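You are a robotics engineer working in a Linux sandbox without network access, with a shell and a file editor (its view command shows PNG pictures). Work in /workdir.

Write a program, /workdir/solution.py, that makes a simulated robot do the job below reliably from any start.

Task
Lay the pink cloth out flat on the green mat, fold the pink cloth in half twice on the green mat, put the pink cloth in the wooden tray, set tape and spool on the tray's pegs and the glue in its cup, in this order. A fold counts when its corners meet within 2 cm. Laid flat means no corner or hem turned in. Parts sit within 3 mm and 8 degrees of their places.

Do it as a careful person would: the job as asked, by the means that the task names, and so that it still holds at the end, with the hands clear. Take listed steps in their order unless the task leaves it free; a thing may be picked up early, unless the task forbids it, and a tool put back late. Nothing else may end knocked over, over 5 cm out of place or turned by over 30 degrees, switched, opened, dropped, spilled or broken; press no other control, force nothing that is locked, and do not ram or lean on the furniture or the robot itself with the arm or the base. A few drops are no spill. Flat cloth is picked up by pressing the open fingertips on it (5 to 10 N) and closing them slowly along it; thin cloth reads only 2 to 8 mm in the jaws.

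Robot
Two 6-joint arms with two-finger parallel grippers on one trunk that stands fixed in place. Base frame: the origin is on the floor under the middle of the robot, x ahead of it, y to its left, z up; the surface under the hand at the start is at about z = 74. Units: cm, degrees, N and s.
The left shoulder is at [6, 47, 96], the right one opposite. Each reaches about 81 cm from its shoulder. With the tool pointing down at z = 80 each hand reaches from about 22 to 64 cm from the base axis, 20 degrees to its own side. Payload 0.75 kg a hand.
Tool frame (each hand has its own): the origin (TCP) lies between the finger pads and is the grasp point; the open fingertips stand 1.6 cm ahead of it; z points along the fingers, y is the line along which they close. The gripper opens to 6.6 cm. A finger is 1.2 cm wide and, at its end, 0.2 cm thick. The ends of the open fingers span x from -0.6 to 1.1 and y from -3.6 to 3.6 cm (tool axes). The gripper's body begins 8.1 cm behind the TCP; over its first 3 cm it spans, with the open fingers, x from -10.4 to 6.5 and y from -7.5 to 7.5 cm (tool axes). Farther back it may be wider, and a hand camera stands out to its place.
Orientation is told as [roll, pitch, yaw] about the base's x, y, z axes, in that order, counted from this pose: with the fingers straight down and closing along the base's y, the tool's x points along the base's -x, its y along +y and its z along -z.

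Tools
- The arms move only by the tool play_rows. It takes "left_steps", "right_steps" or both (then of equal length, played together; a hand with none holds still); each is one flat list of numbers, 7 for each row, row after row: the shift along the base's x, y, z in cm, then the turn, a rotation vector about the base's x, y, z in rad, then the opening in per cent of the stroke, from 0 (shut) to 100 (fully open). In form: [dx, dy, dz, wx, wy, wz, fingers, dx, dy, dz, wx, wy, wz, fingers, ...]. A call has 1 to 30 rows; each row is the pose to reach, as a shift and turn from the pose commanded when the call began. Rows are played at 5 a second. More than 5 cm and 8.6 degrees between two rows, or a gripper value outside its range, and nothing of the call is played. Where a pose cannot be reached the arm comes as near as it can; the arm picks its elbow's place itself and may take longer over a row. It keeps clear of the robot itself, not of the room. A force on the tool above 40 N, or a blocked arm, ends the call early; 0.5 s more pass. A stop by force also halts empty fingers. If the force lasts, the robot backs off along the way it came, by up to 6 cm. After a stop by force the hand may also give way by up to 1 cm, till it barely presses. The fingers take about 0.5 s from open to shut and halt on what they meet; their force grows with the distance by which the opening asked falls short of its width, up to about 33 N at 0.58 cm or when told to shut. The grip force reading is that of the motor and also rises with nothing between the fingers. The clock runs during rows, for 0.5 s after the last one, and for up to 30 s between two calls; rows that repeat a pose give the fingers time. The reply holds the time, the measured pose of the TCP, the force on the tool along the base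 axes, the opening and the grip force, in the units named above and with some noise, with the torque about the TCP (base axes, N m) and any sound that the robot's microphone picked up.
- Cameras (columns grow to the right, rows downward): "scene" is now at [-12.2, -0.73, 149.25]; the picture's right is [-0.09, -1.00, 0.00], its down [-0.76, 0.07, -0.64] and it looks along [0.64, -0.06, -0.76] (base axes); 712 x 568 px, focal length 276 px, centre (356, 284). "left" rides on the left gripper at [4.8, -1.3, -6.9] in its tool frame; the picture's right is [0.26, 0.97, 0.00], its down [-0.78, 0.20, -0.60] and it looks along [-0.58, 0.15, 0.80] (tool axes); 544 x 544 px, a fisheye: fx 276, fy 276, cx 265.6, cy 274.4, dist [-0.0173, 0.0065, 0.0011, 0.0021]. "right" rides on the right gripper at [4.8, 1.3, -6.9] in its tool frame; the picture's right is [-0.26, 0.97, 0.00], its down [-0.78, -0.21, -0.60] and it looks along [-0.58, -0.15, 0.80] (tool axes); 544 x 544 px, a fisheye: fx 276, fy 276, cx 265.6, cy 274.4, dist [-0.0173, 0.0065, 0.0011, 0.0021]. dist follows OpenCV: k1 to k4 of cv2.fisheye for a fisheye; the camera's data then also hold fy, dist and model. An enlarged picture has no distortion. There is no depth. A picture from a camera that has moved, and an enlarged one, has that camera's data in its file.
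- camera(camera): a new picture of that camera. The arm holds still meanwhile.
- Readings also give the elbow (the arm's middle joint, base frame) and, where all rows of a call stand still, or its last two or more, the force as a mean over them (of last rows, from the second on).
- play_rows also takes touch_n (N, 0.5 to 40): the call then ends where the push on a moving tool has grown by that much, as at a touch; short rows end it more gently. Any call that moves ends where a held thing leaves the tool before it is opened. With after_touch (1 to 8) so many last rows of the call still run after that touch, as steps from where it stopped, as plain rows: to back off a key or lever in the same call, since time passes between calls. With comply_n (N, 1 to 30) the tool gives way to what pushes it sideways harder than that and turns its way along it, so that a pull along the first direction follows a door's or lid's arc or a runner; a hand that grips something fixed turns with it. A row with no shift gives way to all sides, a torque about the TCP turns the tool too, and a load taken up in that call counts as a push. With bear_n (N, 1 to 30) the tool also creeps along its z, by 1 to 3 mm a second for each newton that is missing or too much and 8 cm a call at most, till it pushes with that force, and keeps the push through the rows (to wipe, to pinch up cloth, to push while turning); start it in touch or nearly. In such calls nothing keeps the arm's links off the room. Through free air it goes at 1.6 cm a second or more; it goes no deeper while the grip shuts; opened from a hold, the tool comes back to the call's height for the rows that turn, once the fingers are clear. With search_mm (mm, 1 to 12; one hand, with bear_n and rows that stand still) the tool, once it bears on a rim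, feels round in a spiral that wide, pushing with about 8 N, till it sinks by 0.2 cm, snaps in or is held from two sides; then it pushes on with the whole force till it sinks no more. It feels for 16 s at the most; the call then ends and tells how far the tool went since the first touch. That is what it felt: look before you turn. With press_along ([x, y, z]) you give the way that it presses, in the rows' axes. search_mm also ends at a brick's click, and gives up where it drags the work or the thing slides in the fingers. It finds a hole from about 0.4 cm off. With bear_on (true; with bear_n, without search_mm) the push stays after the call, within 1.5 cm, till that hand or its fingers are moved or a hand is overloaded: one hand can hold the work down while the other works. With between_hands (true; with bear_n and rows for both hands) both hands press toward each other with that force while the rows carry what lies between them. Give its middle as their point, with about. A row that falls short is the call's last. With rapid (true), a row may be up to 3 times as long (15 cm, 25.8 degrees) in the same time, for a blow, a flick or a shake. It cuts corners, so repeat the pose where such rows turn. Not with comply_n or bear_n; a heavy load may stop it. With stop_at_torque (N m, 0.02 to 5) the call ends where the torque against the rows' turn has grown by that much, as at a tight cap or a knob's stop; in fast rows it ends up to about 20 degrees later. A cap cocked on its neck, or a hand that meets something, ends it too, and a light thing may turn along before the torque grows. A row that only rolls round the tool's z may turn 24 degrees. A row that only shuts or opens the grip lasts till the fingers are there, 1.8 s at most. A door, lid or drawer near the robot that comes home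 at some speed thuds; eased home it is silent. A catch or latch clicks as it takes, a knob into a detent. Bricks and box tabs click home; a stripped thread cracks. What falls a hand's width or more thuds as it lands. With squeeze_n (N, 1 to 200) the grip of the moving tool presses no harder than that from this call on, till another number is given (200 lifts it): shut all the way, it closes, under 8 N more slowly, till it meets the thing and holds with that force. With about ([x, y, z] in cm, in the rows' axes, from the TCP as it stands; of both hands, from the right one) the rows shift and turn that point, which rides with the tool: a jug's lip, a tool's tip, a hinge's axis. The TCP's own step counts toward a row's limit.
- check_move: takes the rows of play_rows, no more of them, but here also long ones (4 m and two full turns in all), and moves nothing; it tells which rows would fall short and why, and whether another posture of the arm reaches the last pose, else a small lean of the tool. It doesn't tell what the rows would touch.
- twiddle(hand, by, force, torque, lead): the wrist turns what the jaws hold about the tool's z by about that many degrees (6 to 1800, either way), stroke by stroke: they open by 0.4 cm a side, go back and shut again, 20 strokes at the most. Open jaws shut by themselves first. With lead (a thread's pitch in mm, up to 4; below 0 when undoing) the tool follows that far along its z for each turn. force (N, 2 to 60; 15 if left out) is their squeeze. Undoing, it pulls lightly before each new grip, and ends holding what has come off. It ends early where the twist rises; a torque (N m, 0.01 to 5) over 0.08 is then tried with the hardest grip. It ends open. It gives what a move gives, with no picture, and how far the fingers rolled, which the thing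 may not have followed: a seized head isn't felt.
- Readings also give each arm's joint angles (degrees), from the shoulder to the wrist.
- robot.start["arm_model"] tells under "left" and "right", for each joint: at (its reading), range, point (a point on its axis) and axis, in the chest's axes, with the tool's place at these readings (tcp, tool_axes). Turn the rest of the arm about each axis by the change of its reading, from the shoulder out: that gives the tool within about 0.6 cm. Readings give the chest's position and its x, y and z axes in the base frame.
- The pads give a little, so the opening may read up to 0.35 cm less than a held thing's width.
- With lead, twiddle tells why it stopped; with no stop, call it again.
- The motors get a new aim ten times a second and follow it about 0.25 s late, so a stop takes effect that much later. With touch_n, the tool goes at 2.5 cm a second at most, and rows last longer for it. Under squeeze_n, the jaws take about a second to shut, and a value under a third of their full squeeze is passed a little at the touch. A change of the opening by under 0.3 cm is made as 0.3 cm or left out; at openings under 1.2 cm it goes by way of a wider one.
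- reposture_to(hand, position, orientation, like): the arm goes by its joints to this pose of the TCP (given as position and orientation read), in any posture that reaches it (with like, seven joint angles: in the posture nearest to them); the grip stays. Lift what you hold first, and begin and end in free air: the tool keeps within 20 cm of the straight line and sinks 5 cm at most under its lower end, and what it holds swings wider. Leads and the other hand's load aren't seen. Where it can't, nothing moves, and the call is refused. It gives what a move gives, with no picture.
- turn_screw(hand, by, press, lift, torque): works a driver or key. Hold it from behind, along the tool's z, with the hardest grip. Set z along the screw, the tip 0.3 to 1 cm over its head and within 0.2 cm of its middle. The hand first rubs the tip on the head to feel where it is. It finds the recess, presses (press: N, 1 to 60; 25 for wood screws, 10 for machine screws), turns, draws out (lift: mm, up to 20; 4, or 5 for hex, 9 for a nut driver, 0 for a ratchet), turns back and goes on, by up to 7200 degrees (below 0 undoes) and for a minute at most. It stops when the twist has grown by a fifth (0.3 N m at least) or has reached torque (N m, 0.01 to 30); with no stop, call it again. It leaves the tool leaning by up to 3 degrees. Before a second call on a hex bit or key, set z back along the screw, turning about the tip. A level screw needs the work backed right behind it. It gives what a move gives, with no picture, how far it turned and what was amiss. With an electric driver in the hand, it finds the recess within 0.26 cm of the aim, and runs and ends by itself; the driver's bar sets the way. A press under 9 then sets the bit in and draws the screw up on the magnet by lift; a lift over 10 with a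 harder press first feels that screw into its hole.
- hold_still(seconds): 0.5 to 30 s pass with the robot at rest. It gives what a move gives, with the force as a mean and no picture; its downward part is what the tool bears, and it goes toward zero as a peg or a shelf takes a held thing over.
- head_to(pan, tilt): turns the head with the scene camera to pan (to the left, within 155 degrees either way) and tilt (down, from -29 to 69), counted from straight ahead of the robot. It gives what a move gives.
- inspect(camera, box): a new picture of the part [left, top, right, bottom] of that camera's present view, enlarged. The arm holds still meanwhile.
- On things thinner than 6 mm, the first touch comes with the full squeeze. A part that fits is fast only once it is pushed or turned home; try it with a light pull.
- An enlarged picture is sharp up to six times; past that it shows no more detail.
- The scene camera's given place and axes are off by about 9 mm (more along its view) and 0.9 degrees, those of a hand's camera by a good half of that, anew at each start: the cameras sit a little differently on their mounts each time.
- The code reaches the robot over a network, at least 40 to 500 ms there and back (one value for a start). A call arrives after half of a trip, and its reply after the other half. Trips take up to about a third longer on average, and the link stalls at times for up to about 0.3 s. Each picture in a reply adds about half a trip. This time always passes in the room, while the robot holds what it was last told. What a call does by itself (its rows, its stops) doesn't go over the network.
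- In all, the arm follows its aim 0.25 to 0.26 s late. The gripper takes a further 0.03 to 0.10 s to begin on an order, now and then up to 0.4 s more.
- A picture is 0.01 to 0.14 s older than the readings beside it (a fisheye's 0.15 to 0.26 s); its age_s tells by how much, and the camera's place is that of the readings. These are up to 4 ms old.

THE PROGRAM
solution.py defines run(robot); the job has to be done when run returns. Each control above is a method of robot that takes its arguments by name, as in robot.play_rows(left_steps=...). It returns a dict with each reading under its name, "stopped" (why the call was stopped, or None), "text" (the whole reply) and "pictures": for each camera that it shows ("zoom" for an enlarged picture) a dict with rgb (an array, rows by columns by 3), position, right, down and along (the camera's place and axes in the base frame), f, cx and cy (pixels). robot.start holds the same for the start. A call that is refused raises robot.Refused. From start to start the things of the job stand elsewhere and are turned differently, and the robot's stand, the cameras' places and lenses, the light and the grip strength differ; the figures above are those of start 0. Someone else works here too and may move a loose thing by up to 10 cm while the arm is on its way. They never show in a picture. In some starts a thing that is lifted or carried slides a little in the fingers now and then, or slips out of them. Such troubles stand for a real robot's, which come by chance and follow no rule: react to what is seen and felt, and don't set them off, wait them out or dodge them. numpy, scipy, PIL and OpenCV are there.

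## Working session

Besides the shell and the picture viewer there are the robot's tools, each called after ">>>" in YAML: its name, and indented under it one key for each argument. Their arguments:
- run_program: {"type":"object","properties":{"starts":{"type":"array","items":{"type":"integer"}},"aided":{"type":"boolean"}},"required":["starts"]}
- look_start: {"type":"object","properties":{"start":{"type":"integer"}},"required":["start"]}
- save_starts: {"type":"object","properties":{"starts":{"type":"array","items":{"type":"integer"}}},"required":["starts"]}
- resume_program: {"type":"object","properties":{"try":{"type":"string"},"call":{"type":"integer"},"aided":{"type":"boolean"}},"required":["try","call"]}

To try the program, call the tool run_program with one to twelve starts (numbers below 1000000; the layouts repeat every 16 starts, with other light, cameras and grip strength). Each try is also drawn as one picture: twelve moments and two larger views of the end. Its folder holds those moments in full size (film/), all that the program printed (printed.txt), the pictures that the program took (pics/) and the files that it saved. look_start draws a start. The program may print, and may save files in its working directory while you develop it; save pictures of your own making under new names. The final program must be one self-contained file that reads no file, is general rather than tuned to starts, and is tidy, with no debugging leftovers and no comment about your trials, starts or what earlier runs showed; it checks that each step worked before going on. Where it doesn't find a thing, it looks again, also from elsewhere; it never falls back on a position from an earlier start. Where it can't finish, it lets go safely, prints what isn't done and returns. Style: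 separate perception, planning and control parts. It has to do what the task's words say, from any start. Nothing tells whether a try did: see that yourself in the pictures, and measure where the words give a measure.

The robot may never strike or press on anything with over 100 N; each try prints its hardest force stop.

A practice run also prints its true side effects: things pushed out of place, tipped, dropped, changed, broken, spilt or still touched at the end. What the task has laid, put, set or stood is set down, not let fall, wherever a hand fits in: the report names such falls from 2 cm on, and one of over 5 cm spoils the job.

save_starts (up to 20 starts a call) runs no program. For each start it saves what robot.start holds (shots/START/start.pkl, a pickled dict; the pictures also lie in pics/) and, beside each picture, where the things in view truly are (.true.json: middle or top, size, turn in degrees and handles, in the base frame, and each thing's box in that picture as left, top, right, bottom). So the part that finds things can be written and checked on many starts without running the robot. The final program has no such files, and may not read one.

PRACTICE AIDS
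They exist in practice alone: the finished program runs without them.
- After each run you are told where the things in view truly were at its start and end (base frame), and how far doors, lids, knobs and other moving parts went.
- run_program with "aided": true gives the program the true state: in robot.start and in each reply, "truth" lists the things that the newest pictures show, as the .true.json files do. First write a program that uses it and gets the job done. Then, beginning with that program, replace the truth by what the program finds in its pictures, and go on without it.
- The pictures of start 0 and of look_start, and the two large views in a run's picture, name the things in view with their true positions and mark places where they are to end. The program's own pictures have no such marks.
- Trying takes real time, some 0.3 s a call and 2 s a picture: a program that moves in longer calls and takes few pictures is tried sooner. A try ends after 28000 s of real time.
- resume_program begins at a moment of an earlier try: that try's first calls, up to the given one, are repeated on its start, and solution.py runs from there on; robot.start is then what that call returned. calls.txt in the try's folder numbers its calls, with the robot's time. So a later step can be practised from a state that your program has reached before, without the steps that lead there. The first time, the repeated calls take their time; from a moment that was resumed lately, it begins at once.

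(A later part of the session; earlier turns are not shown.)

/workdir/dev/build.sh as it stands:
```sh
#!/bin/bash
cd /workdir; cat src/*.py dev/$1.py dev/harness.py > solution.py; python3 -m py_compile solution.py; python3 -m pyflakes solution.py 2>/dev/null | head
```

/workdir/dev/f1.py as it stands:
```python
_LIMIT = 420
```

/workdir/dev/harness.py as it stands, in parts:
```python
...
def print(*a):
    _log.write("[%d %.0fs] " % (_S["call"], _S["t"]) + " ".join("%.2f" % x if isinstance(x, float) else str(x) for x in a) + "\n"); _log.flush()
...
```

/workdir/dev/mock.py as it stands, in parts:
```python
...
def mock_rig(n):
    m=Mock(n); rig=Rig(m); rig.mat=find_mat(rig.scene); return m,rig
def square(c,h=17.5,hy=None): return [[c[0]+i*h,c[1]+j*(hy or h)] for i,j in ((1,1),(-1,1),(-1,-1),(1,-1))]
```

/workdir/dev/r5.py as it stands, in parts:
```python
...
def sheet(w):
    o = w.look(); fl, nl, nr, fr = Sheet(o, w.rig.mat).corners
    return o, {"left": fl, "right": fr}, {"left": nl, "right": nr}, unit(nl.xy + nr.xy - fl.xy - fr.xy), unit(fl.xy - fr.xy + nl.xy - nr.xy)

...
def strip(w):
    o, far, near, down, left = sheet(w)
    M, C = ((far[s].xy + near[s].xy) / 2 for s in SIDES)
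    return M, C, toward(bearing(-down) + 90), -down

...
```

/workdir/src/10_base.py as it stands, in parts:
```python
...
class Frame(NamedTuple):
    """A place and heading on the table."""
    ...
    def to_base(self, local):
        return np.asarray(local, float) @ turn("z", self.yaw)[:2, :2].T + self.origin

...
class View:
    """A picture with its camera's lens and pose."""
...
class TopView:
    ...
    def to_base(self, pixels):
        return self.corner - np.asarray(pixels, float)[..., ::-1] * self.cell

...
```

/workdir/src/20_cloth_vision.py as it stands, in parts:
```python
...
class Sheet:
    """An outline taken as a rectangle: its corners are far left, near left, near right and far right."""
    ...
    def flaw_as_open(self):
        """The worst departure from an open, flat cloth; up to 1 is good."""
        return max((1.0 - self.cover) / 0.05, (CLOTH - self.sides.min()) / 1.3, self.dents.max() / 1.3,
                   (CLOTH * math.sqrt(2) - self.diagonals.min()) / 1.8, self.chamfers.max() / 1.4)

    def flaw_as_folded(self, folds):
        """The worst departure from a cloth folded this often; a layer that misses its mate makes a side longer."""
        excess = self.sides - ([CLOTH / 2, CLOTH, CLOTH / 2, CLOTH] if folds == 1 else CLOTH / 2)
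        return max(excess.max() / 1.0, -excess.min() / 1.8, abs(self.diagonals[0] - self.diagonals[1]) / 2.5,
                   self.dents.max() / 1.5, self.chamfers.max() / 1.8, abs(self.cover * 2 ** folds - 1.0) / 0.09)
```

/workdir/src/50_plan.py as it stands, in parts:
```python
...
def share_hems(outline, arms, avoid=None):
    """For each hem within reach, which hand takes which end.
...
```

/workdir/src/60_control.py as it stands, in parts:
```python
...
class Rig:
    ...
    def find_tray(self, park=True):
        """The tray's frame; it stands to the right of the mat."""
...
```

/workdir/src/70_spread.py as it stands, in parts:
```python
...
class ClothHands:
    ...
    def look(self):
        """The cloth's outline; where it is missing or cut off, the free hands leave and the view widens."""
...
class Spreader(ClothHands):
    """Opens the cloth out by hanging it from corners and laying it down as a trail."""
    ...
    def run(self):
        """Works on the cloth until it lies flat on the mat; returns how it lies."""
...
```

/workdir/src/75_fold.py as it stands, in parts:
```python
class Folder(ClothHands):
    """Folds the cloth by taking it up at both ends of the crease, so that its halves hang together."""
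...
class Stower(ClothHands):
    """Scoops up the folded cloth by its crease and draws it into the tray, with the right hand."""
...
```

```bash
cd /workdir; cat src/90_parts.py src/95_job.py dev/hooks.py dev/brief.py dev/mock.py
```

```text
# ======================================================================== the job: parts

class Hold(NamedTuple):
    """A held part's foot and axis in the tool's axes, the foot counted from the fingertips."""
    foot: np.ndarray
    axis: np.ndarray


class Setter:
    """Sets the parts on their pegs and in the cup, with the right hand."""
    SIDE = "right"

    def __init__(self, rig):
        self.rig, self.arm = rig, rig.arms[self.SIDE]
        self.tray = None

    def survey(self):
        """Finds the tray, and where the parts stand."""
        rig = self.rig
        rig.park(self.SIDE)
        centre = rig.mat.to_base([0.0, -38.0])
        view = rig.table_view(centre, (28.0, 30.0), 10.0)
        self.tray = find_tray(view, centre)
        if self.tray is None:
            raise Trouble("the tray is not in view")
        standing = {}
        for part in PARTS:
            foot = find_part(view, part, self.tray.to_base([-14.0, 0.0]), 32.0)
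            if foot is not None and self.level_at(foot) != TABLE_Z:
                foot = find_part(view, part, foot, 2.0, self.level_at(foot))
            if foot is not None:
                standing[part] = foot
        return standing

    def level_at(self, xy):
        x, y = self.tray.to_local(xy)
        if TRAY_NEAR - 1.0 < x < TRAY_HALF and abs(y) < TRAY_HALF + 1.0:
            return TRAY_Z
        return MAT_Z if np.abs(self.rig.mat.to_local(xy)).max() < MAT_HALF else TABLE_Z

    def is_seated(self, part, foot):
        return foot is not None and norm(self.tray.to_local(foot) - part.seat) < 0.35

    def run(self):
        for _ in range(7):
            try:
                standing = self.survey()
                todo = [part for part in PARTS if not self.is_seated(part, standing.get(part))]
                if not todo:
                    return
                if todo[0] not in standing:
                    raise Trouble(f"the {todo[0].name} is not in view")
                foot = standing.pop(todo[0])
                self.set(todo[0], foot, Room(self.arm, self.tray, standing))
            except Trouble as trouble:
                print("setting:", trouble)
                self.let_go()
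        raise Trouble("not all parts are in their places")

    def let_go(self):
        rig = self.rig
        rig.fingers([self.SIDE], min(max(rig.width(self.SIDE) + 1.2, 4.5), STROKE))

    def set(self, part, foot, room):
        rig, side = self.rig, self.SIDE
        hold = self.pick(part, foot, room)
        above = self.over_seat(part, hold, part.lip + 0.7)
        rig.go(side, *room.route(part, rig.place(side), above), speed=2.0, settle=2)
        if not any(self.insert(part, hold) for _ in range(3)):
            raise Trouble(f"the {part.name} does not go home")
        rig.fingers([side], grasp_opening(part))
        rig.go(side, rig.place(side).moved((part.height - part.grip + 2.0) * UP), speed=1.5)

    def pick(self, part, expected, room):
        rig, side = self.rig, self.SIDE
        grasp = room.grasp(part, expected)
        above = grasp.at_height(expected[2] + max(part.height, 3.0) + 1.5)
        if part.height > 5.0:
            above = above.moved(at(-3.0 * toward(above.heading), 0.0))
        rig.go(side, above.at_height(TABLE_Z + 15.0), above, opening=STROKE, settle=2)
        foot = refit_part(rig.hand_view(side), part, expected)
        if foot is None:
            raise Trouble(f"the {part.name} is not where it was")
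        grasp = grasp._replace(p=foot + part.grip * UP)
        rig.opening[side] = grasp_opening(part)
        rig.home_in(side, grasp.at_height(foot[2] + part.height + 0.5), 0.2)
        rig.go(side, grasp, speed=1.0, settle=1)
        rig.fingers([side], 0.0, 0.0, squeeze_n=part.squeeze)
        if abs(rig.width(side) - 2 * part.radius + 0.2) > 0.5:
            raise Trouble(f"the {part.name} is not in the hand")
        R = rig.pose(side)[1]
        return Hold((foot - rig.tips(side)) @ R * [1, 0, 1], UP @ R * [1, 0, 1])

    def over_seat(self, part, hold, height):
        """The place at which the held part stands upright, this high over its seat."""
        tilt = math.degrees(math.atan2(-hold.axis[0], -hold.axis[2]))
        place = Place(at(self.tray.to_base(part.seat), TRAY_Z + height), self.tray.yaw, tilt)
        return place.moved(-self.arm.rotation(place) @ hold.foot)

    def sight(self, part, hold):
        """Sees the tray and the held part in one picture; returns how the part is held."""
        rig = self.rig
        view, tips, R = rig.hand_view(self.SIDE), rig.tips(self.SIDE), rig.pose(self.SIDE)[1]
        self.tray = fit_tray(view, self.tray) or self.tray
        foot, axis, share = fit_part(view, part, tips + R @ hold.foot, turn("z", rig.aim[self.SIDE].heading),
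                                     (0.2, 0.05, 0.06, 0.003, 0.02))
        if share < 0.35:
            raise Trouble(f"the {part.name} has shifted in the hand")
        return Hold((foot - tips) @ R, axis @ R)

    def height_over_seat(self, hold):
        return (self.rig.tips(self.SIDE) + self.rig.pose(self.SIDE)[1] @ hold.foot)[2] - TRAY_Z

    def insert(self, part, hold):
        """One try at lowering the part onto its seat; after a miss it is over the seat again."""
        rig, side = self.rig, self.SIDE
        hold = self.sight(part, hold)
        rig.home_in(side, self.over_seat(part, hold, part.lip + 0.3), 0.08)
        rig.sink(side, 1.2, touch_n=5.0)
        if self.height_over_seat(hold) > part.lip - 0.55:
            rig.fingers([side], 0.0, 0.0, 0.0, bear_n=6.0, search_mm=3, press_along=[0, 0, -1])
        hold = self.sight(part, hold)
        if self.height_over_seat(hold) > part.lip - 0.55:
            rig.go(side, self.over_seat(part, hold, part.lip + 0.7), speed=1.0, settle=2)
            return False
        rig.go(side, self.over_seat(part, hold, 0.0), speed=0.6, settle=1, may_stop=True)
        return True


# ======================================================================== the whole job

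def fold_and_stow(rig, todo):
    """Takes the cloth through its steps; where one fails, the cloth is spread out afresh."""
    steps = list(todo)
    for patience in (1.0, 1.1, 1.3, 1.6, 2.0):
        todo[:] = steps
        sheet = Spreader(rig).run()
        todo.pop(0)
        folder = Folder(rig, patience)
        try:
            packet = folder.fold_again(folder.fold_once(sheet))
            todo.pop(0)
            Stower(rig).run(packet, patience)
            todo.pop(0)
            return
        except Trouble as trouble:
            print("starting over with the cloth:", trouble)
            folder.put_down()
    raise Trouble("the cloth keeps failing")


def run(robot):
    rig = Rig(robot)
    todo = ["lay the cloth out flat", "fold it twice", "put it in the tray", "set tape, spool and glue"]
    try:
        rig.calibrate()
        fold_and_stow(rig, todo)
        Setter(rig).run()
    except (Trouble, robot.Refused) as trouble:
        print(f"gave up ({trouble}); not done: {', '.join(todo)}")
        rig.let_go_safely()
np.set_printoptions(precision=2, suppress=True, linewidth=250)
Pinch.contacts = lambda s: [s.middle + k * toward(s.place.heading + 90.0) * s.width / 2 for k in (1, -1)]
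def _tc():
    t = _truth("pink cloth"); return t and np.array(t["own_corners"])
_wrap(Spreader, "take", lambda r, w, o, corners, style: print("  take", [(s, c.xy, round(c.angle)) for s, c in corners.items()], "style", style.width, style.both_on_cloth, "->", r, [w.rig.width(s) for s in SIDES]))
def _fingers_after(r, rig, sides, *o, **k):
    if "bear_n" in k and "search_mm" not in k: print("   pull", sides, "span %.1f" % norm(rig.tips("left") - rig.tips("right")), [rig.reply[s + "_wrist_force"] for s in SIDES], [rig.width(s) for s in SIDES])
_wrap(Rig, "fingers", _fingers_after)
def _stage(w, *a, _n=""):
    p = Pair(w.rig); print(_n.upper(), "span %.1f way %.0f" % (p.span, p.way), [w.rig.width(s) for s in SIDES])
for _n in ("open_from_corner", "lay_from_side", "lay_from_hem", "lay_flat"): _wrap(Spreader, _n, None, lambda w, *a, _n=_n: _stage(w, _n=_n))
for _n in ("fold_once", "fold_again", "lay"): _wrap(Folder, _n, None, lambda w, *a, _n=_n: _stage(w, _n="F_" + _n))
for _n in ("scoop", "draw_into", "fetch"): _wrap(Stower, _n, None, lambda w, *a, _n=_n: _stage(w, _n="S_" + _n))
def _shape(s): return "cover %.3f sides %s diag %s dents %s cham %s ext %.1f" % (s.cover, s.sides, s.diagonals, s.dents, s.chamfers, s.extent)
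def _flat_after(r, w, s):
    c = _tc(); x = ""
    if c is not None:
        i = [int(np.argmin(np.linalg.norm(c[:, :2] + _S.get("shift", 0) - p, axis=1))) for p in s.corners]; c = c[i]
        x = "TRUE open %s sides %s z %s" % (_truth("pink cloth")["lies_open"], np.linalg.norm(c - np.roll(c, -1, 0), axis=1).round(1), (c[:, 2] - 74.3).round(1))
    if s.cover > 0.6: print("  flat?", r, "flaw %.2f" % s.flaw_as_open(), _shape(s), x)
_wrap(Spreader, "is_flat", _flat_after)
def _fold_after(r, s, folds):
    c = _tc(); x = ""
    if c is not None:
        d = np.linalg.norm(c[:, None] - c, axis=2); x = "TRUE gap %.1f" % (np.sort(d, 1)[:, 1].max() if folds == 1 else d.max()) + " rel " + str((c - at(s.corners[1] - _S.get("shift", 0), 74.3)).round(1).tolist())
    print("  folded?", folds, "flaw %.2f" % r, _shape(s), x)
_wrap(Sheet, "flaw_as_folded", _fold_after)
_wrap(Rig, "press", lambda r, rig, slides, force, opening=None: opening is None and print("    pressed", [(s, rig.tips(s), rig.reply[s + "_wrist_force"]) for s in slides]))
def _time_limit(*a, **k):
    if _S["t"] > globals().get("_LIMIT", 1e9): raise SystemError("time")
for _n in ("open_from_corner", "lay_from_hem"): _wrap(Spreader, _n, None, _time_limit)
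_PN = {'tape': 'narrow green tape roll', 'spool': 'copper wire spool', 'glue': 'small white glue bottle'}
def _show_part(view, part, foot, axis, text):
    t = _truth(_PN[part.name]); im = view.rgb.copy(); lean = Rotation.align_vectors([axis], [UP])[0].as_matrix()
    for u in view.pixels(foot + rings_seen(part, part.rims, (view.p - foot) @ lean, 24)[0] @ lean.T): cv2.circle(im, u.round().astype(int).tolist(), 1, (255, 0, 255), -1)
    if _S.get("tray"):
        for u in view.pixels(np.array([at(_S["tray"].to_base(p), TRAY_Z) for p in [(TRAY_NEAR, y) for y in range(-12, 13)] + [(x, y) for x in range(-21, -12) for y in (-12.5, 12.5)]])): cv2.circle(im, u.round().astype(int).tolist(), 1, (0, 255, 255), -1)
    print("   fit", part.name, _save(part.name, im), text, "axis", np.degrees(axis[:2]), "local", _S.get("tray") and _S["tray"].to_local(foot) - part.seat, "z %.2f" % foot[2], "truth", t and (t["centre"], t["tilt"]))
_wrap(globals(), "fit_part", lambda r, view, part, foot, axes, spread: view.lens is not None and spread is not UPRIGHT and _show_part(view, part, r[0], r[1], "moved %s share %.2f" % (r[0] - foot, r[2])))
_wrap(globals(), "refit_part", lambda r, view, part, e: _show_part(view, part, e if r is None else r, UP, "refit %s" % (None if r is None else r - e)))
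def _tray_after(r, view, tray):
    if r: _S["tray"] = r
    if view.lens is not None: print("   tray", r and (r.origin - tray.origin, round(r.yaw - tray.yaw, 2)))
_wrap(globals(), "fit_tray", _tray_after)
_wrap(Setter, "survey", lambda r, w: print("SURVEY", [(p.name, w.tray.to_local(f) - p.seat, _truth(_PN[p.name]) and (_truth(_PN[p.name])["centre"], _truth(_PN[p.name])["tilt"])) for p, f in r.items()]))
_wrap(Room, "grasp", lambda r, room, part, foot: print("  grasp", part.name, r, "clear %.2f" % room.hand_clearance(r, grasp_opening(part))))
_wrap(Setter, "pick", lambda r, w, *a: print("  picked", w.rig.width("right"), r))
_wrap(Setter, "insert", lambda r, w, *a: print("  inserted", r))
_wrap(Rig, "sink", lambda r, rig, side, *a, **k: print("     sink", r, rig.tips(side) - rig.aim[side].p, rig.reply[side + "_wrist_force"], rig.width(side)))
import sys,re
for d in sys.argv[1:]:
    print('==',d)
    out=[]
    for l in open(d+'/log.txt'):
        l=l.strip()
        m=re.match(r'\[(\d+) (\d+)s\]\s+(.*)',l)
        if not m: continue
        c,t,x=m.groups()
        if x.startswith('look'):
            p=x.split(); out.append(f"{p[1][1:4]}:{p[-1]}")
        elif x.startswith('take'):
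            out.append('take'+''.join(re.findall(r"\('(.)",x)).upper()+('+' if '-> True' in x else '-')+x[x.rfind('['):].replace(' ',''))
        elif x.startswith(('OPEN','LAY')): out.append(f"\n  [{c} {t}] "+x.split()[0][:12]+' '+' '.join(re.findall(r"span [\d.]+ way -?\d+|True|False",x)))
        elif x.startswith('pull'): out.append('pull'+re.search(r'span ([\d.]+)',x).group(1))
        elif x.startswith(('STOP','spreading','fold','FLAT')): out.append('<'+x[:60]+'>')
    print(' '.join(out))
exec(open('/workdir/dev/load.py').read())
class Mock:
    """Perfect arms and a flat polygon for cloth."""
    class Refused(Exception): pass
    def __init__(s, n):
        s.start=pickle.load(open(f'/workdir/shots/{n}/start.pkl','rb')); s.arms={h:Arm(h,s.start) for h in SIDES}
        s.pose={h:s.arms[h].read_pose(s.start) for h in SIDES}; s.w={h:6.6 for h in SIDES}; s.t=0; s.poly=None; s.worst={}; s.taut=29
    def reply(s):
        r={'stopped':None,'t':s.t,'text':''}
        for h in SIDES:
            p,R=s.pose[h]; r[h+'_position']=p; r[h+'_orientation']=Rotation.from_matrix(R@TOOL_DOWN).as_euler('xyz',degrees=True); r[h+'_width']=max(s.w[h],0.2); r[h+'_wrist_force']=[0,0,0]
        return r
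    def hold_still(s,seconds): return s.reply()
    def play_rows(s,left_steps=None,right_steps=None,bear_n=None,press_along=None,**k):
        for h,rows in (('left',left_steps),('right',right_steps)):
            if rows is None: continue
            rows=np.reshape(rows,(-1,7)); assert len(rows)<=30; p0,R0=s.pose[h]; a=s.arms[h]
            for r in rows:
                p,R=p0+r[:3],turn_by(r[3:6])@R0; assert norm(p-s.pose[h][0])<=5 and norm(turn_vector(R@s.pose[h][1].T))<=np.radians(8.6) and 0<=r[6]<=100
                q=a.inverse(p,R); miss=norm(a.forward(q)[0]-p); q=np.degrees(q)
                if miss>0.5 or abs(q[4])>120 or q[4]<3 or abs(q[3])>100 or q[1]<-20 or q[1]>100: s.worst[(h,*np.round(p/5)*5)]=(round(miss,1),q.round())
                s.pose[h]=(p,R); s.w[h]=r[6]*.066
            if press_along is not None and press_along[1]:
                d=norm(s.pose['left'][0]-s.pose['right'][0]); s.pose[h]=(s.pose[h][0]+np.array(press_along)*np.clip(s.taut-d,0,4.5),s.pose[h][1])
        s.t+=len(left_steps or right_steps)/7*.2+.7
        return s.reply()
    def render(s,d):
        v=View(d); h,w=v.rgb.shape[:2]; g=v.on_level(np.mgrid[:w,:h].T,CLOTH_Z)
        m=cv2.fillPoly(np.zeros((1200,2000),np.uint8),[((np.array(s.poly)+[0,100])*10).round().astype(int)[:,::-1]],1)
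        m=cv2.remap(m,(g[...,1]*10+1000).astype(np.float32),(g[...,0]*10).astype(np.float32),0)
        return dict(d,rgb=np.where(m[...,None]>0,[240,120,150],[90,90,90]).astype(np.uint8))
    def camera(s,camera):
        d=dict(s.start['pictures'][camera])
        if camera!='scene':
            a=s.arms[camera]; p,R=s.pose[camera]; C=R@a.mount_R; d.update(position=p+R@a.mount_p,right=C[:,0],down=C[:,1],along=C[:,2])
        return {'pictures':{camera:s.render(d)}}
    def inspect(s,camera,box): return {'pictures':{'zoom':s.camera(camera)['pictures'][camera]}}
def mock_rig(n):
    m=Mock(n); rig=Rig(m); rig.mat=find_mat(rig.scene); return m,rig
def square(c,h=17.5,hy=None): return [[c[0]+i*h,c[1]+j*(hy or h)] for i,j in ((1,1),(-1,1),(-1,-1),(1,-1))]
```

```bash
cd /workdir; cat dev/load.py; cat > dev/t7.py <<'E'
exec(open('/workdir/dev/mock.py').read())
import traceback
for n in (0,3):
    m,rig=mock_rig(n); rig.scene=View(m.start['pictures']['scene'])
    print(rig.mat)
    m.poly=square((46,-3))
    sp=Spreader(rig); sheet=sp.run(); print(sheet.sides, sheet.flaw_as_open())
    def attempt(f,*a):
        try: r=f(*a); print(f.__name__,'ok',m.t); return r
        except Trouble as t: print(f.__name__,'TROUBLE',t)
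        except Exception: traceback.print_exc()
    o=sp.look(); h=share_hems(o,rig.arms); attempt(sp.lay_from_hem,o,h[0])
    f=Folder(rig,1.0)
    attempt(f.fold_once,sheet)
    m.poly=square((40.5,-5.5),8.75,17.5); strip=Sheet(f.look(),rig.mat); print(strip.flaw_as_folded(1))
    attempt(f.fold_again,strip)
    m.poly=square((42.5,-7.2),8.75); p=Sheet(f.look(),rig.mat); print(p.flaw_as_folded(2))
    s=Stower(rig); attempt(s.scoop,p)
    rig.find_tray=lambda park=True: Frame(rig.mat.to_base([7,-37]),rig.mat.yaw)
    attempt(s.draw_into,rig.find_tray()); attempt(s.fetch,p.outline,rig.find_tray())
    print(m.worst)
E
python3 dev/t7.py
```

```text
import glob,json,pickle,cv2,numpy as np
exec(''.join(open(f).read() for f in sorted(glob.glob('/workdir/src/*.py'))))
np.set_printoptions(precision=2,suppress=True,linewidth=200)
def pic(path):
    d=json.load(open(path[:-4]+'.json')); d['rgb']=cv2.imread(path)[...,::-1]; return d
def save(path,rgb): cv2.imwrite(path,np.ascontiguousarray(rgb[...,::-1]))
def state(folder):
    d=pickle.load(open(folder+'/state.pkl','rb')); arms={}
    for s in SIDES: arms[s]=Arm.__new__(Arm); arms[s].__dict__.update(d['arms'][s])
    sc=View.__new__(View); sc.__dict__.update(d['scene'])
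    return arms,Frame(*d['mat']),sc,d['shift']
Frame(origin=array([ 50.1 , -10.95]), yaw=0.0)Traceback (most recent call last):
  File "/workdir/dev/t7.py", line 7, in <module>
    sp=Spreader(rig); sheet=sp.run(); print(sheet.sides, sheet.flaw_as_open())
                            ~~~~~~^^
  File "<string>", line 1402, in run
Trouble: the cloth does not lie flat
```

```bash
cd /workdir; sed -i 's/square((46,-3))/square((46,-8))/' dev/t7.py; python3 dev/t7.py
```

```text
Frame(origin=array([ 50.1 , -10.95]), yaw=0.0)
[35.4  35.23 35.31 35.14] 0.19621637924406699
lay_from_hem ok 31.8
fold_once TROUBLE fold 1 does not lie true
0.29749575824288144
fold_again TROUBLE fold 2 does not lie true
0.46342450125227685
scoop ok 145.1
draw_into ok 158.99999999999997
fetch ok 158.99999999999997
{}
Frame(origin=array([50.63, -9.16]), yaw=0.8593693706337291)
[35.32 35.21 35.37 35.44] 0.2507933597899278
lay_from_hem ok 31.8
fold_once TROUBLE fold 1 does not lie true
0.2903325083696018
fold_again TROUBLE fold 2 does not lie true
0.4540577917185473
scoop ok 145.1
draw_into ok 158.99999999999997
fetch ok 158.99999999999997
{}
```

```bash
cd /workdir; echo '_LIMIT = 600' > dev/f1.py; dev/build.sh f1
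```

```text
(no output)
```

>>> run_program:
  starts: [0,1,2,3,4,5,6,7,8,9,10,11]
  aided: true

```text
start 0: the program ran to its end; ended at 616 s after 226 calls; force stops 0; side effects: none; picture: runs/049_start0/film.png
truly, at the start (base frame, cm): pink cloth middle [48.3, 33.6, 76.1], its own corners [[37.5, 38.9, 75.9], [41.9, 29.7, 75.0], [42.6, 21.3, 76.7], [56.2, 37.4, 74.1]], 23% lying open; green mat top [49.0, -10.0, 74.2], turned -90.0 degrees; wooden tray top [56.0, -47.0, 74.5], turned -90.0 degrees; narrow green tape roll middle [29.1, -37.7, 74.8], turned 178.0 degrees; copper wire spool middle [29.8, -47.5, 76.0], turned -67.0 degrees; small white glue bottle middle [42.5, -64.5, 78.7], turned -23.0 degrees; wooden tray middle [51.5, -47.0, 75.7], turned -90.0 degrees
truly, at the end (base frame, cm): pink cloth middle [45.2, -8.1, 74.4], its own corners [[29.4, 8.8, 74.3], [29.1, -21.8, 75.7], [62.0, -26.7, 75.0], [62.1, 7.7, 74.3]], 95% lying open; green mat top [49.0, -10.0, 74.2], turned -90.0 degrees; wooden tray top [56.0, -47.0, 74.5], turned -90.0 degrees; narrow green tape roll middle [29.1, -37.7, 74.8], turned 178.0 degrees; copper wire spool middle [29.8, -47.5, 76.0], turned -67.0 degrees; small white glue bottle middle [42.5, -64.5, 78.7], turned -23.0 degrees; wooden tray middle [51.5, -47.0, 75.7], turned -90.0 degrees
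EXC ^^^^^^^^^^^^^^^^^^^^^^^^^^^^^^^^^^^^^^
  File "solution.py", line 1878, in g
    if before: before(*a, **k)
               ~~~~~~^^^^^^^^^
  File "<string>", line 30, in _time_limit
SystemError: time

start 1: the program ran to its end; ended at 623 s after 252 calls; force stops 0; side effects: kit cloth is still touched; picture: runs/049_start1/film.png
truly, at the start (base frame, cm): pink cloth middle [45.9, 35.7, 76.7], its own corners [[35.0, 41.4, 74.1], [40.2, 32.4, 77.1], [40.0, 25.0, 74.1], [53.9, 41.6, 74.1]], 23% lying open; green mat top [44.0, -5.0, 74.2], turned -90.0 degrees; wooden tray top [51.0, -42.0, 74.5], turned -90.0 degrees; narrow green tape roll middle [24.0, -33.5, 74.8], turned -177.0 degrees; copper wire spool middle [24.8, -43.6, 76.0], turned -179.0 degrees; small white glue bottle middle [25.1, -55.1, 78.7], turned 149.0 degrees; wooden tray middle [46.5, -42.0, 75.7], turned -90.0 degrees
truly, at the end (base frame, cm): pink cloth middle [40.9, -7.3, 74.9], its own corners [[35.2, 10.9, 74.4], [34.5, 9.0, 76.5], [34.0, -25.1, 74.3], [35.7, -20.8, 74.2]], 46% lying open; green mat top [44.0, -5.0, 74.2], turned -90.0 degrees; wooden tray top [51.0, -42.0, 74.5], turned -90.0 degrees; narrow green tape roll middle [24.0, -33.5, 74.8], turned -177.0 degrees; copper wire spool middle [24.8, -43.6, 76.0], turned -179.0 degrees; small white glue bottle middle [25.1, -55.1, 78.7], turned 149.0 degrees; wooden tray middle [46.5, -42.0, 75.7], turned -90.0 degrees
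EXC 0])
    ~~~~~~~~~~~~~~~~~~~~~^^^^^^^^^
  File "solution.py", line 1878, in g
    if before: before(*a, **k)
               ~~~~~~^^^^^^^^^
  File "<string>", line 30, in _time_limit
SystemError: time

start 2: the program ran to its end; ended at 600 s after 229 calls; force stops 0; side effects: kit cloth is still touched; picture: runs/049_start2/film.png
truly, at the start (base frame, cm): pink cloth middle [48.4, 31.3, 76.6], its own corners [[42.0, 41.1, 74.6], [41.3, 31.9, 75.2], [39.2, 21.7, 75.8], [56.8, 34.5, 74.1]], 26% lying open; green mat top [49.0, -10.0, 74.2], turned -90.0 degrees; wooden tray top [56.0, -47.0, 74.5], turned -90.0 degrees; narrow green tape roll middle [30.1, -37.9, 74.8], turned 178.0 degrees; copper wire spool middle [27.9, -45.9, 76.0], turned -173.0 degrees; small white glue bottle middle [29.2, -61.4, 78.7], turned -124.0 degrees; wooden tray middle [51.5, -47.0, 75.7], turned -90.0 degrees
truly, at the end (base frame, cm): pink cloth middle [44.1, -7.3, 74.9], its own corners [[61.1, 11.0, 74.3], [57.0, -19.5, 74.3], [30.4, -24.3, 80.8], [29.4, 4.1, 74.3]], 82% lying open; green mat top [49.0, -10.0, 74.2], turned -90.0 degrees; wooden tray top [56.0, -47.0, 74.5], turned -90.0 degrees; narrow green tape roll middle [30.1, -37.9, 74.8], turned 178.0 degrees; copper wire spool middle [27.9, -45.9, 76.0], turned -173.0 degrees; small white glue bottle middle [29.2, -61.4, 78.7], turned -124.0 degrees; wooden tray middle [51.5, -47.0, 75.7], turned -90.0 degrees
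EXC 0])
    ~~~~~~~~~~~~~~~~~~~~~^^^^^^^^^
  File "solution.py", line 1878, in g
    if before: before(*a, **k)
               ~~~~~~^^^^^^^^^
  File "<string>", line 30, in _time_limit
SystemError: time

start 3: the program ran to its end; ended at 624 s after 238 calls; force stops 0; side effects: kit cloth is still touched; picture: runs/049_start3/film.png
truly, at the start (base frame, cm): pink cloth middle [55.5, 30.5, 76.4], its own corners [[46.3, 37.8, 74.1], [49.5, 27.9, 76.2], [46.9, 21.9, 74.4], [62.0, 33.1, 77.7]], 19% lying open; green mat top [49.0, -10.0, 74.2], turned -90.0 degrees; wooden tray top [56.0, -47.0, 74.5], turned -90.0 degrees; narrow green tape roll middle [28.9, -39.4, 74.8], turned -175.0 degrees; copper wire spool middle [28.7, -46.6, 76.0], turned 172.0 degrees; small white glue bottle middle [39.8, -63.7, 78.7], turned 152.0 degrees; wooden tray middle [51.5, -47.0, 75.7], turned -90.0 degrees
truly, at the end (base frame, cm): pink cloth middle [47.7, -6.8, 74.5], its own corners [[30.2, 10.4, 74.5], [63.3, 9.2, 74.3], [64.9, -20.7, 74.8], [35.1, -20.4, 74.3]], 90% lying open; green mat top [49.0, -10.0, 74.2], turned -90.0 degrees; wooden tray top [56.0, -47.0, 74.5], turned -90.0 degrees; narrow green tape roll middle [28.9, -39.4, 74.8], turned -175.0 degrees; copper wire spool middle [28.7, -46.6, 76.0], turned 172.0 degrees; wooden tray middle [51.5, -47.0, 75.7], turned -90.0 degrees
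EXC 0])
    ~~~~~~~~~~~~~~~~~~~~~^^^^^^^^^
  File "solution.py", line 1878, in g
    if before: before(*a, **k)
               ~~~~~~^^^^^^^^^
  File "<string>", line 30, in _time_limit
SystemError: time

start 4: the program ran to its end; ended at 736 s after 305 calls; force stops 0; side effects: kit cloth is still touched; picture: runs/049_start4/film.png
truly, at the start (base frame, cm): pink cloth middle [44.1, 36.0, 76.5], its own corners [[38.2, 45.6, 74.2], [38.7, 35.5, 74.1], [34.3, 26.9, 74.1], [50.5, 38.9, 74.0]], 27% lying open; green mat top [44.0, -5.0, 74.2], turned -90.0 degrees; wooden tray top [51.0, -42.0, 74.5], turned -90.0 degrees; narrow green tape roll middle [25.0, -32.5, 74.8], turned -180.0 degrees; copper wire spool middle [23.3, -39.9, 76.0], turned 179.0 degrees; small white glue bottle middle [24.5, -50.5, 78.7], turned 43.0 degrees; wooden tray middle [46.5, -42.0, 75.7], turned -90.0 degrees
truly, at the end (base frame, cm): pink cloth middle [41.2, -9.6, 76.1], its own corners [[35.9, -0.6, 74.3], [38.1, -1.5, 74.8], [40.1, -10.2, 74.3], [37.4, -12.3, 75.4]], 16% lying open; green mat top [44.0, -5.0, 74.2], turned -90.0 degrees; wooden tray top [51.0, -42.0, 74.5], turned -90.0 degrees; narrow green tape roll middle [25.0, -32.5, 74.8], turned -180.0 degrees; copper wire spool middle [23.3, -39.9, 76.0], turned 179.0 degrees; small white glue bottle middle [24.5, -50.5, 78.7], turned 43.0 degrees; wooden tray middle [46.5, -42.0, 75.7], turned -90.0 degrees
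EXC 0])
    ~~~~~~~~~~~~~~~~~~~~~^^^^^^^^^
  File "solution.py", line 1878, in g
    if before: before(*a, **k)
               ~~~~~~^^^^^^^^^
  File "<string>", line 30, in _time_limit
SystemError: time

start 5: the program ran to its end; ended at 715 s after 288 calls; force stops 0; side effects: none; picture: runs/049_start5/film.png
truly, at the start (base frame, cm): pink cloth middle [38.0, 35.4, 76.5], its own corners [[31.1, 45.6, 74.8], [32.3, 35.2, 76.5], [29.1, 24.3, 75.2], [49.7, 37.7, 74.1]], 27% lying open; green mat top [44.0, -5.0, 74.2], turned -90.0 degrees; wooden tray top [51.0, -42.0, 74.5], turned -90.0 degrees; narrow green tape roll middle [24.4, -36.3, 74.8], turned 173.0 degrees; copper wire spool middle [24.1, -59.1, 76.0], turned -120.0 degrees; small white glue bottle middle [24.8, -43.7, 78.7], turned 142.0 degrees; wooden tray middle [46.5, -42.0, 75.7], turned -90.0 degrees
truly, at the end (base frame, cm): pink cloth middle [51.5, -42.0, 74.8], its own corners [[43.2, -33.9, 74.8], [45.8, -35.8, 74.8], [43.3, -34.2, 75.7], [43.5, -33.4, 74.6]], 26% lying open; green mat top [44.0, -5.0, 74.2], turned -90.0 degrees; wooden tray top [50.5, -41.8, 74.5], turned -91.0 degrees; narrow green tape roll middle [33.3, -33.5, 75.3], turned 143.0 degrees; copper wire spool middle [33.2, -41.6, 76.5], turned -120.0 degrees; small white glue bottle middle [33.2, -49.6, 79.2], turned 142.0 degrees; wooden tray middle [46.0, -41.8, 75.7], turned -91.0 degrees

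start 6: the program ran to its end; ended at 626 s after 235 calls; force stops 0; side effects: kit cloth is still touched; picture: runs/049_start6/film.png
truly, at the start (base frame, cm): pink cloth middle [49.2, 29.6, 76.6], its own corners [[41.3, 37.7, 74.5], [43.7, 28.7, 74.2], [40.0, 22.9, 76.0], [56.9, 32.6, 74.1]], 23% lying open; green mat top [49.0, -10.0, 74.2], turned -90.0 degrees; wooden tray top [56.0, -47.0, 74.5], turned -90.0 degrees; narrow green tape roll middle [30.2, -39.7, 74.8], turned -180.0 degrees; copper wire spool middle [30.4, -46.4, 76.0], turned 176.0 degrees; small white glue bottle middle [28.7, -62.5, 78.7], turned 161.0 degrees; wooden tray middle [51.5, -47.0, 75.7], turned -90.0 degrees
truly, at the end (base frame, cm): pink cloth middle [43.2, -6.6, 74.6], its own corners [[60.1, 11.4, 74.3], [27.4, 7.2, 75.4], [28.8, -22.7, 79.6], [58.7, -22.7, 74.9]], 90% lying open; green mat top [49.0, -10.0, 74.2], turned -90.0 degrees; wooden tray top [56.0, -47.0, 74.5], turned -90.0 degrees; narrow green tape roll middle [30.2, -39.7, 74.8], turned -180.0 degrees; copper wire spool middle [30.4, -46.4, 76.0], turned 176.0 degrees; small white glue bottle middle [28.7, -62.5, 78.7], turned 161.0 degrees; wooden tray middle [51.5, -47.0, 75.7], turned -90.0 degrees
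EXC 0])
    ~~~~~~~~~~~~~~~~~~~~~^^^^^^^^^
  File "solution.py", line 1878, in g
    if before: before(*a, **k)
               ~~~~~~^^^^^^^^^
  File "<string>", line 30, in _time_limit
SystemError: time

start 7: the program ran to its end; ended at 609 s after 231 calls; force stops 0; side effects: kit cloth is still touched; picture: runs/049_start7/film.png
truly, at the start (base frame, cm): pink cloth middle [47.5, 32.1, 76.5], its own corners [[36.7, 33.5, 74.3], [43.6, 27.7, 74.1], [43.6, 23.8, 74.6], [50.9, 37.3, 74.1]], 20% lying open; green mat top [49.0, -10.0, 74.2], turned -90.0 degrees; wooden tray top [56.0, -47.0, 74.5], turned -90.0 degrees; narrow green tape roll middle [29.9, -39.7, 74.8], turned -175.0 degrees; copper wire spool middle [30.6, -46.9, 76.0], turned 172.0 degrees; small white glue bottle middle [30.0, -54.9, 78.7], turned -167.0 degrees; wooden tray middle [51.5, -47.0, 75.7], turned -90.0 degrees
truly, at the end (base frame, cm): pink cloth middle [51.5, -12.6, 75.7], its own corners [[41.5, -3.1, 77.7], [53.8, -13.8, 75.9], [52.4, -23.9, 74.3], [44.9, -2.1, 74.2]], 26% lying open; green mat top [49.0, -10.0, 74.2], turned -90.0 degrees; wooden tray top [56.0, -47.0, 74.5], turned -90.0 degrees; narrow green tape roll middle [29.9, -39.7, 74.8], turned -175.0 degrees; copper wire spool middle [30.6, -46.9, 76.0], turned 172.0 degrees; small white glue bottle middle [30.0, -54.9, 78.7], turned -167.0 degrees; wooden tray middle [51.5, -47.0, 75.7], turned -90.0 degrees
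EXC 0])
    ~~~~~~~~~~~~~~~~~~~~~^^^^^^^^^
  File "solution.py", line 1878, in g
    if before: before(*a, **k)
               ~~~~~~^^^^^^^^^
  File "<string>", line 30, in _time_limit
SystemError: time

start 8: the program ran to its end; ended at 628 s after 242 calls; force stops 1, the hardest at 40 N; side effects: none; picture: runs/049_start8/film.png
truly, at the start (base frame, cm): pink cloth middle [53.9, 31.2, 76.5], its own corners [[45.2, 40.0, 74.8], [48.9, 30.3, 75.6], [44.3, 20.4, 75.1], [58.6, 35.4, 75.2]], 24% lying open; green mat top [49.0, -10.0, 74.2], turned -90.0 degrees; wooden tray top [56.0, -47.0, 74.5], turned -90.0 degrees; narrow green tape roll middle [29.6, -40.5, 74.8], turned 172.0 degrees; copper wire spool middle [29.0, -49.8, 76.0], turned -179.0 degrees; small white glue bottle middle [30.4, -55.7, 78.7], turned -61.0 degrees; wooden tray middle [51.5, -47.0, 75.7], turned -90.0 degrees
truly, at the end (base frame, cm): pink cloth middle [46.3, -6.4, 74.5], its own corners [[30.8, 9.2, 74.3], [31.3, -21.8, 74.3], [63.9, -23.0, 75.3], [59.3, 7.9, 74.3]], 91% lying open; green mat top [49.0, -10.0, 74.2], turned -90.0 degrees; wooden tray top [56.0, -47.0, 74.5], turned -90.0 degrees; narrow green tape roll middle [29.6, -40.5, 74.8], turned 172.0 degrees; copper wire spool middle [29.0, -49.8, 76.0], turned -179.0 degrees; small white glue bottle middle [30.4, -55.7, 78.7], turned -61.0 degrees; wooden tray middle [51.5, -47.0, 75.7], turned -90.0 degrees
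EXC ^^^^^^^^^^^^^^^^^^^^^^^^^^^^^^^^^^^^^^
  File "solution.py", line 1878, in g
    if before: before(*a, **k)
               ~~~~~~^^^^^^^^^
  File "<string>", line 30, in _time_limit
SystemError: time

start 9: the program ran to its end; ended at 652 s after 254 calls; force stops 0; side effects: none; picture: runs/049_start9/film.png
truly, at the start (base frame, cm): pink cloth middle [45.2, 39.9, 76.3], its own corners [[34.0, 44.1, 74.2], [43.3, 36.9, 74.1], [43.8, 32.3, 77.2], [51.1, 48.9, 74.1]], 26% lying open; green mat top [44.0, -5.0, 74.2], turned -90.0 degrees; wooden tray top [51.0, -42.0, 74.5], turned -90.0 degrees; narrow green tape roll middle [24.6, -33.8, 74.8], turned -164.0 degrees; copper wire spool middle [24.6, -42.4, 76.0], turned 148.0 degrees; small white glue bottle middle [23.8, -52.7, 78.7], turned -32.0 degrees; wooden tray middle [46.5, -42.0, 75.7], turned -90.0 degrees
truly, at the end (base frame, cm): pink cloth middle [38.8, -4.8, 75.0], its own corners [[60.0, 2.5, 74.3], [29.3, 15.9, 74.4], [35.6, -9.6, 75.7], [41.7, -18.3, 74.3]], 71% lying open; green mat top [44.0, -5.0, 74.2], turned -90.0 degrees; wooden tray top [51.0, -42.0, 74.5], turned -90.0 degrees; narrow green tape roll middle [24.6, -33.8, 74.8], turned -164.0 degrees; copper wire spool middle [24.6, -42.4, 76.0], turned 148.0 degrees; small white glue bottle middle [23.8, -52.7, 78.7], turned -32.0 degrees; wooden tray middle [46.5, -42.0, 75.7], turned -90.0 degrees
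EXC ^^^^^^^^^^^^^^^^^^^^^^^^^^^^^^^^^^^^^^
  File "solution.py", line 1878, in g
    if before: before(*a, **k)
               ~~~~~~^^^^^^^^^
  File "<string>", line 30, in _time_limit
SystemError: time

start 10: the program ran to its end; ended at 618 s after 235 calls; force stops 0; side effects: none; picture: runs/049_start10/film.png
truly, at the start (base frame, cm): pink cloth middle [56.3, 28.9, 76.4], its own corners [[45.7, 35.5, 74.3], [50.3, 27.9, 75.8], [50.6, 16.2, 74.1], [67.4, 33.9, 74.1]], 28% lying open; green mat top [49.0, -10.0, 74.2], turned -90.0 degrees; wooden tray top [56.0, -47.0, 74.5], turned -90.0 degrees; narrow green tape roll middle [28.9, -38.6, 74.8], turned -180.0 degrees; copper wire spool middle [29.8, -46.6, 76.0], turned 174.0 degrees; small white glue bottle middle [29.4, -64.0, 78.7], turned 61.0 degrees; wooden tray middle [51.5, -47.0, 75.7], turned -90.0 degrees
truly, at the end (base frame, cm): pink cloth middle [46.4, -6.1, 74.4], its own corners [[62.6, -23.5, 74.3], [32.7, -19.1, 74.3], [29.2, 11.5, 75.1], [62.6, 8.6, 75.5]], 95% lying open; green mat top [49.0, -10.0, 74.2], turned -90.0 degrees; wooden tray top [56.0, -47.0, 74.5], turned -90.0 degrees; narrow green tape roll middle [28.9, -38.6, 74.8], turned -180.0 degrees; copper wire spool middle [29.8, -46.6, 76.0], turned 174.0 degrees; small white glue bottle middle [29.4, -64.0, 78.7], turned 61.0 degrees; wooden tray middle [51.5, -47.0, 75.7], turned -90.0 degrees
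EXC ^^^^^^^^^^^^^^^^^^^^^^^^^^^^^^^^^^^^^^
  File "solution.py", line 1878, in g
    if before: before(*a, **k)
               ~~~~~~^^^^^^^^^
  File "<string>", line 30, in _time_limit
SystemError: time

start 11: the program ran to its end; ended at 833 s after 309 calls; force stops 0; side effects: kit cloth is still touched; picture: runs/049_start11/film.png
truly, at the start (base frame, cm): pink cloth middle [43.0, 37.2, 76.3], its own corners [[36.2, 46.3, 74.1], [37.0, 36.9, 74.1], [33.9, 26.6, 74.8], [50.1, 39.8, 74.1]], 25% lying open; green mat top [44.0, -5.0, 74.2], turned -90.0 degrees; wooden tray top [51.0, -42.0, 74.5], turned -90.0 degrees; narrow green tape roll middle [24.5, -34.2, 74.8], turned -173.0 degrees; copper wire spool middle [24.7, -44.7, 76.0], turned 174.0 degrees; small white glue bottle middle [33.7, -58.9, 78.7], turned -114.0 degrees; wooden tray middle [46.5, -42.0, 75.7], turned -90.0 degrees
truly, at the end (base frame, cm): pink cloth middle [39.5, -6.6, 75.0], its own corners [[32.6, 2.3, 74.3], [34.9, 1.5, 75.7], [34.6, 3.1, 75.4], [33.6, 1.6, 76.1]], 24% lying open; green mat top [44.0, -5.0, 74.2], turned -90.0 degrees; wooden tray top [51.0, -42.0, 74.5], turned -90.0 degrees; narrow green tape roll middle [24.5, -34.2, 74.8], turned -173.0 degrees; copper wire spool middle [24.7, -44.7, 76.0], turned 174.0 degrees; small white glue bottle middle [33.7, -58.9, 78.7], turned -114.0 degrees; wooden tray middle [46.5, -42.0, 75.7], turned -90.0 degrees
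EXC 0])
    ~~~~~~~~~~~~~~~~~~~~~^^^^^^^^^
  File "solution.py", line 1878, in g
    if before: before(*a, **k)
               ~~~~~~^^^^^^^^^
  File "<string>", line 30, in _time_limit
SystemError: time
```

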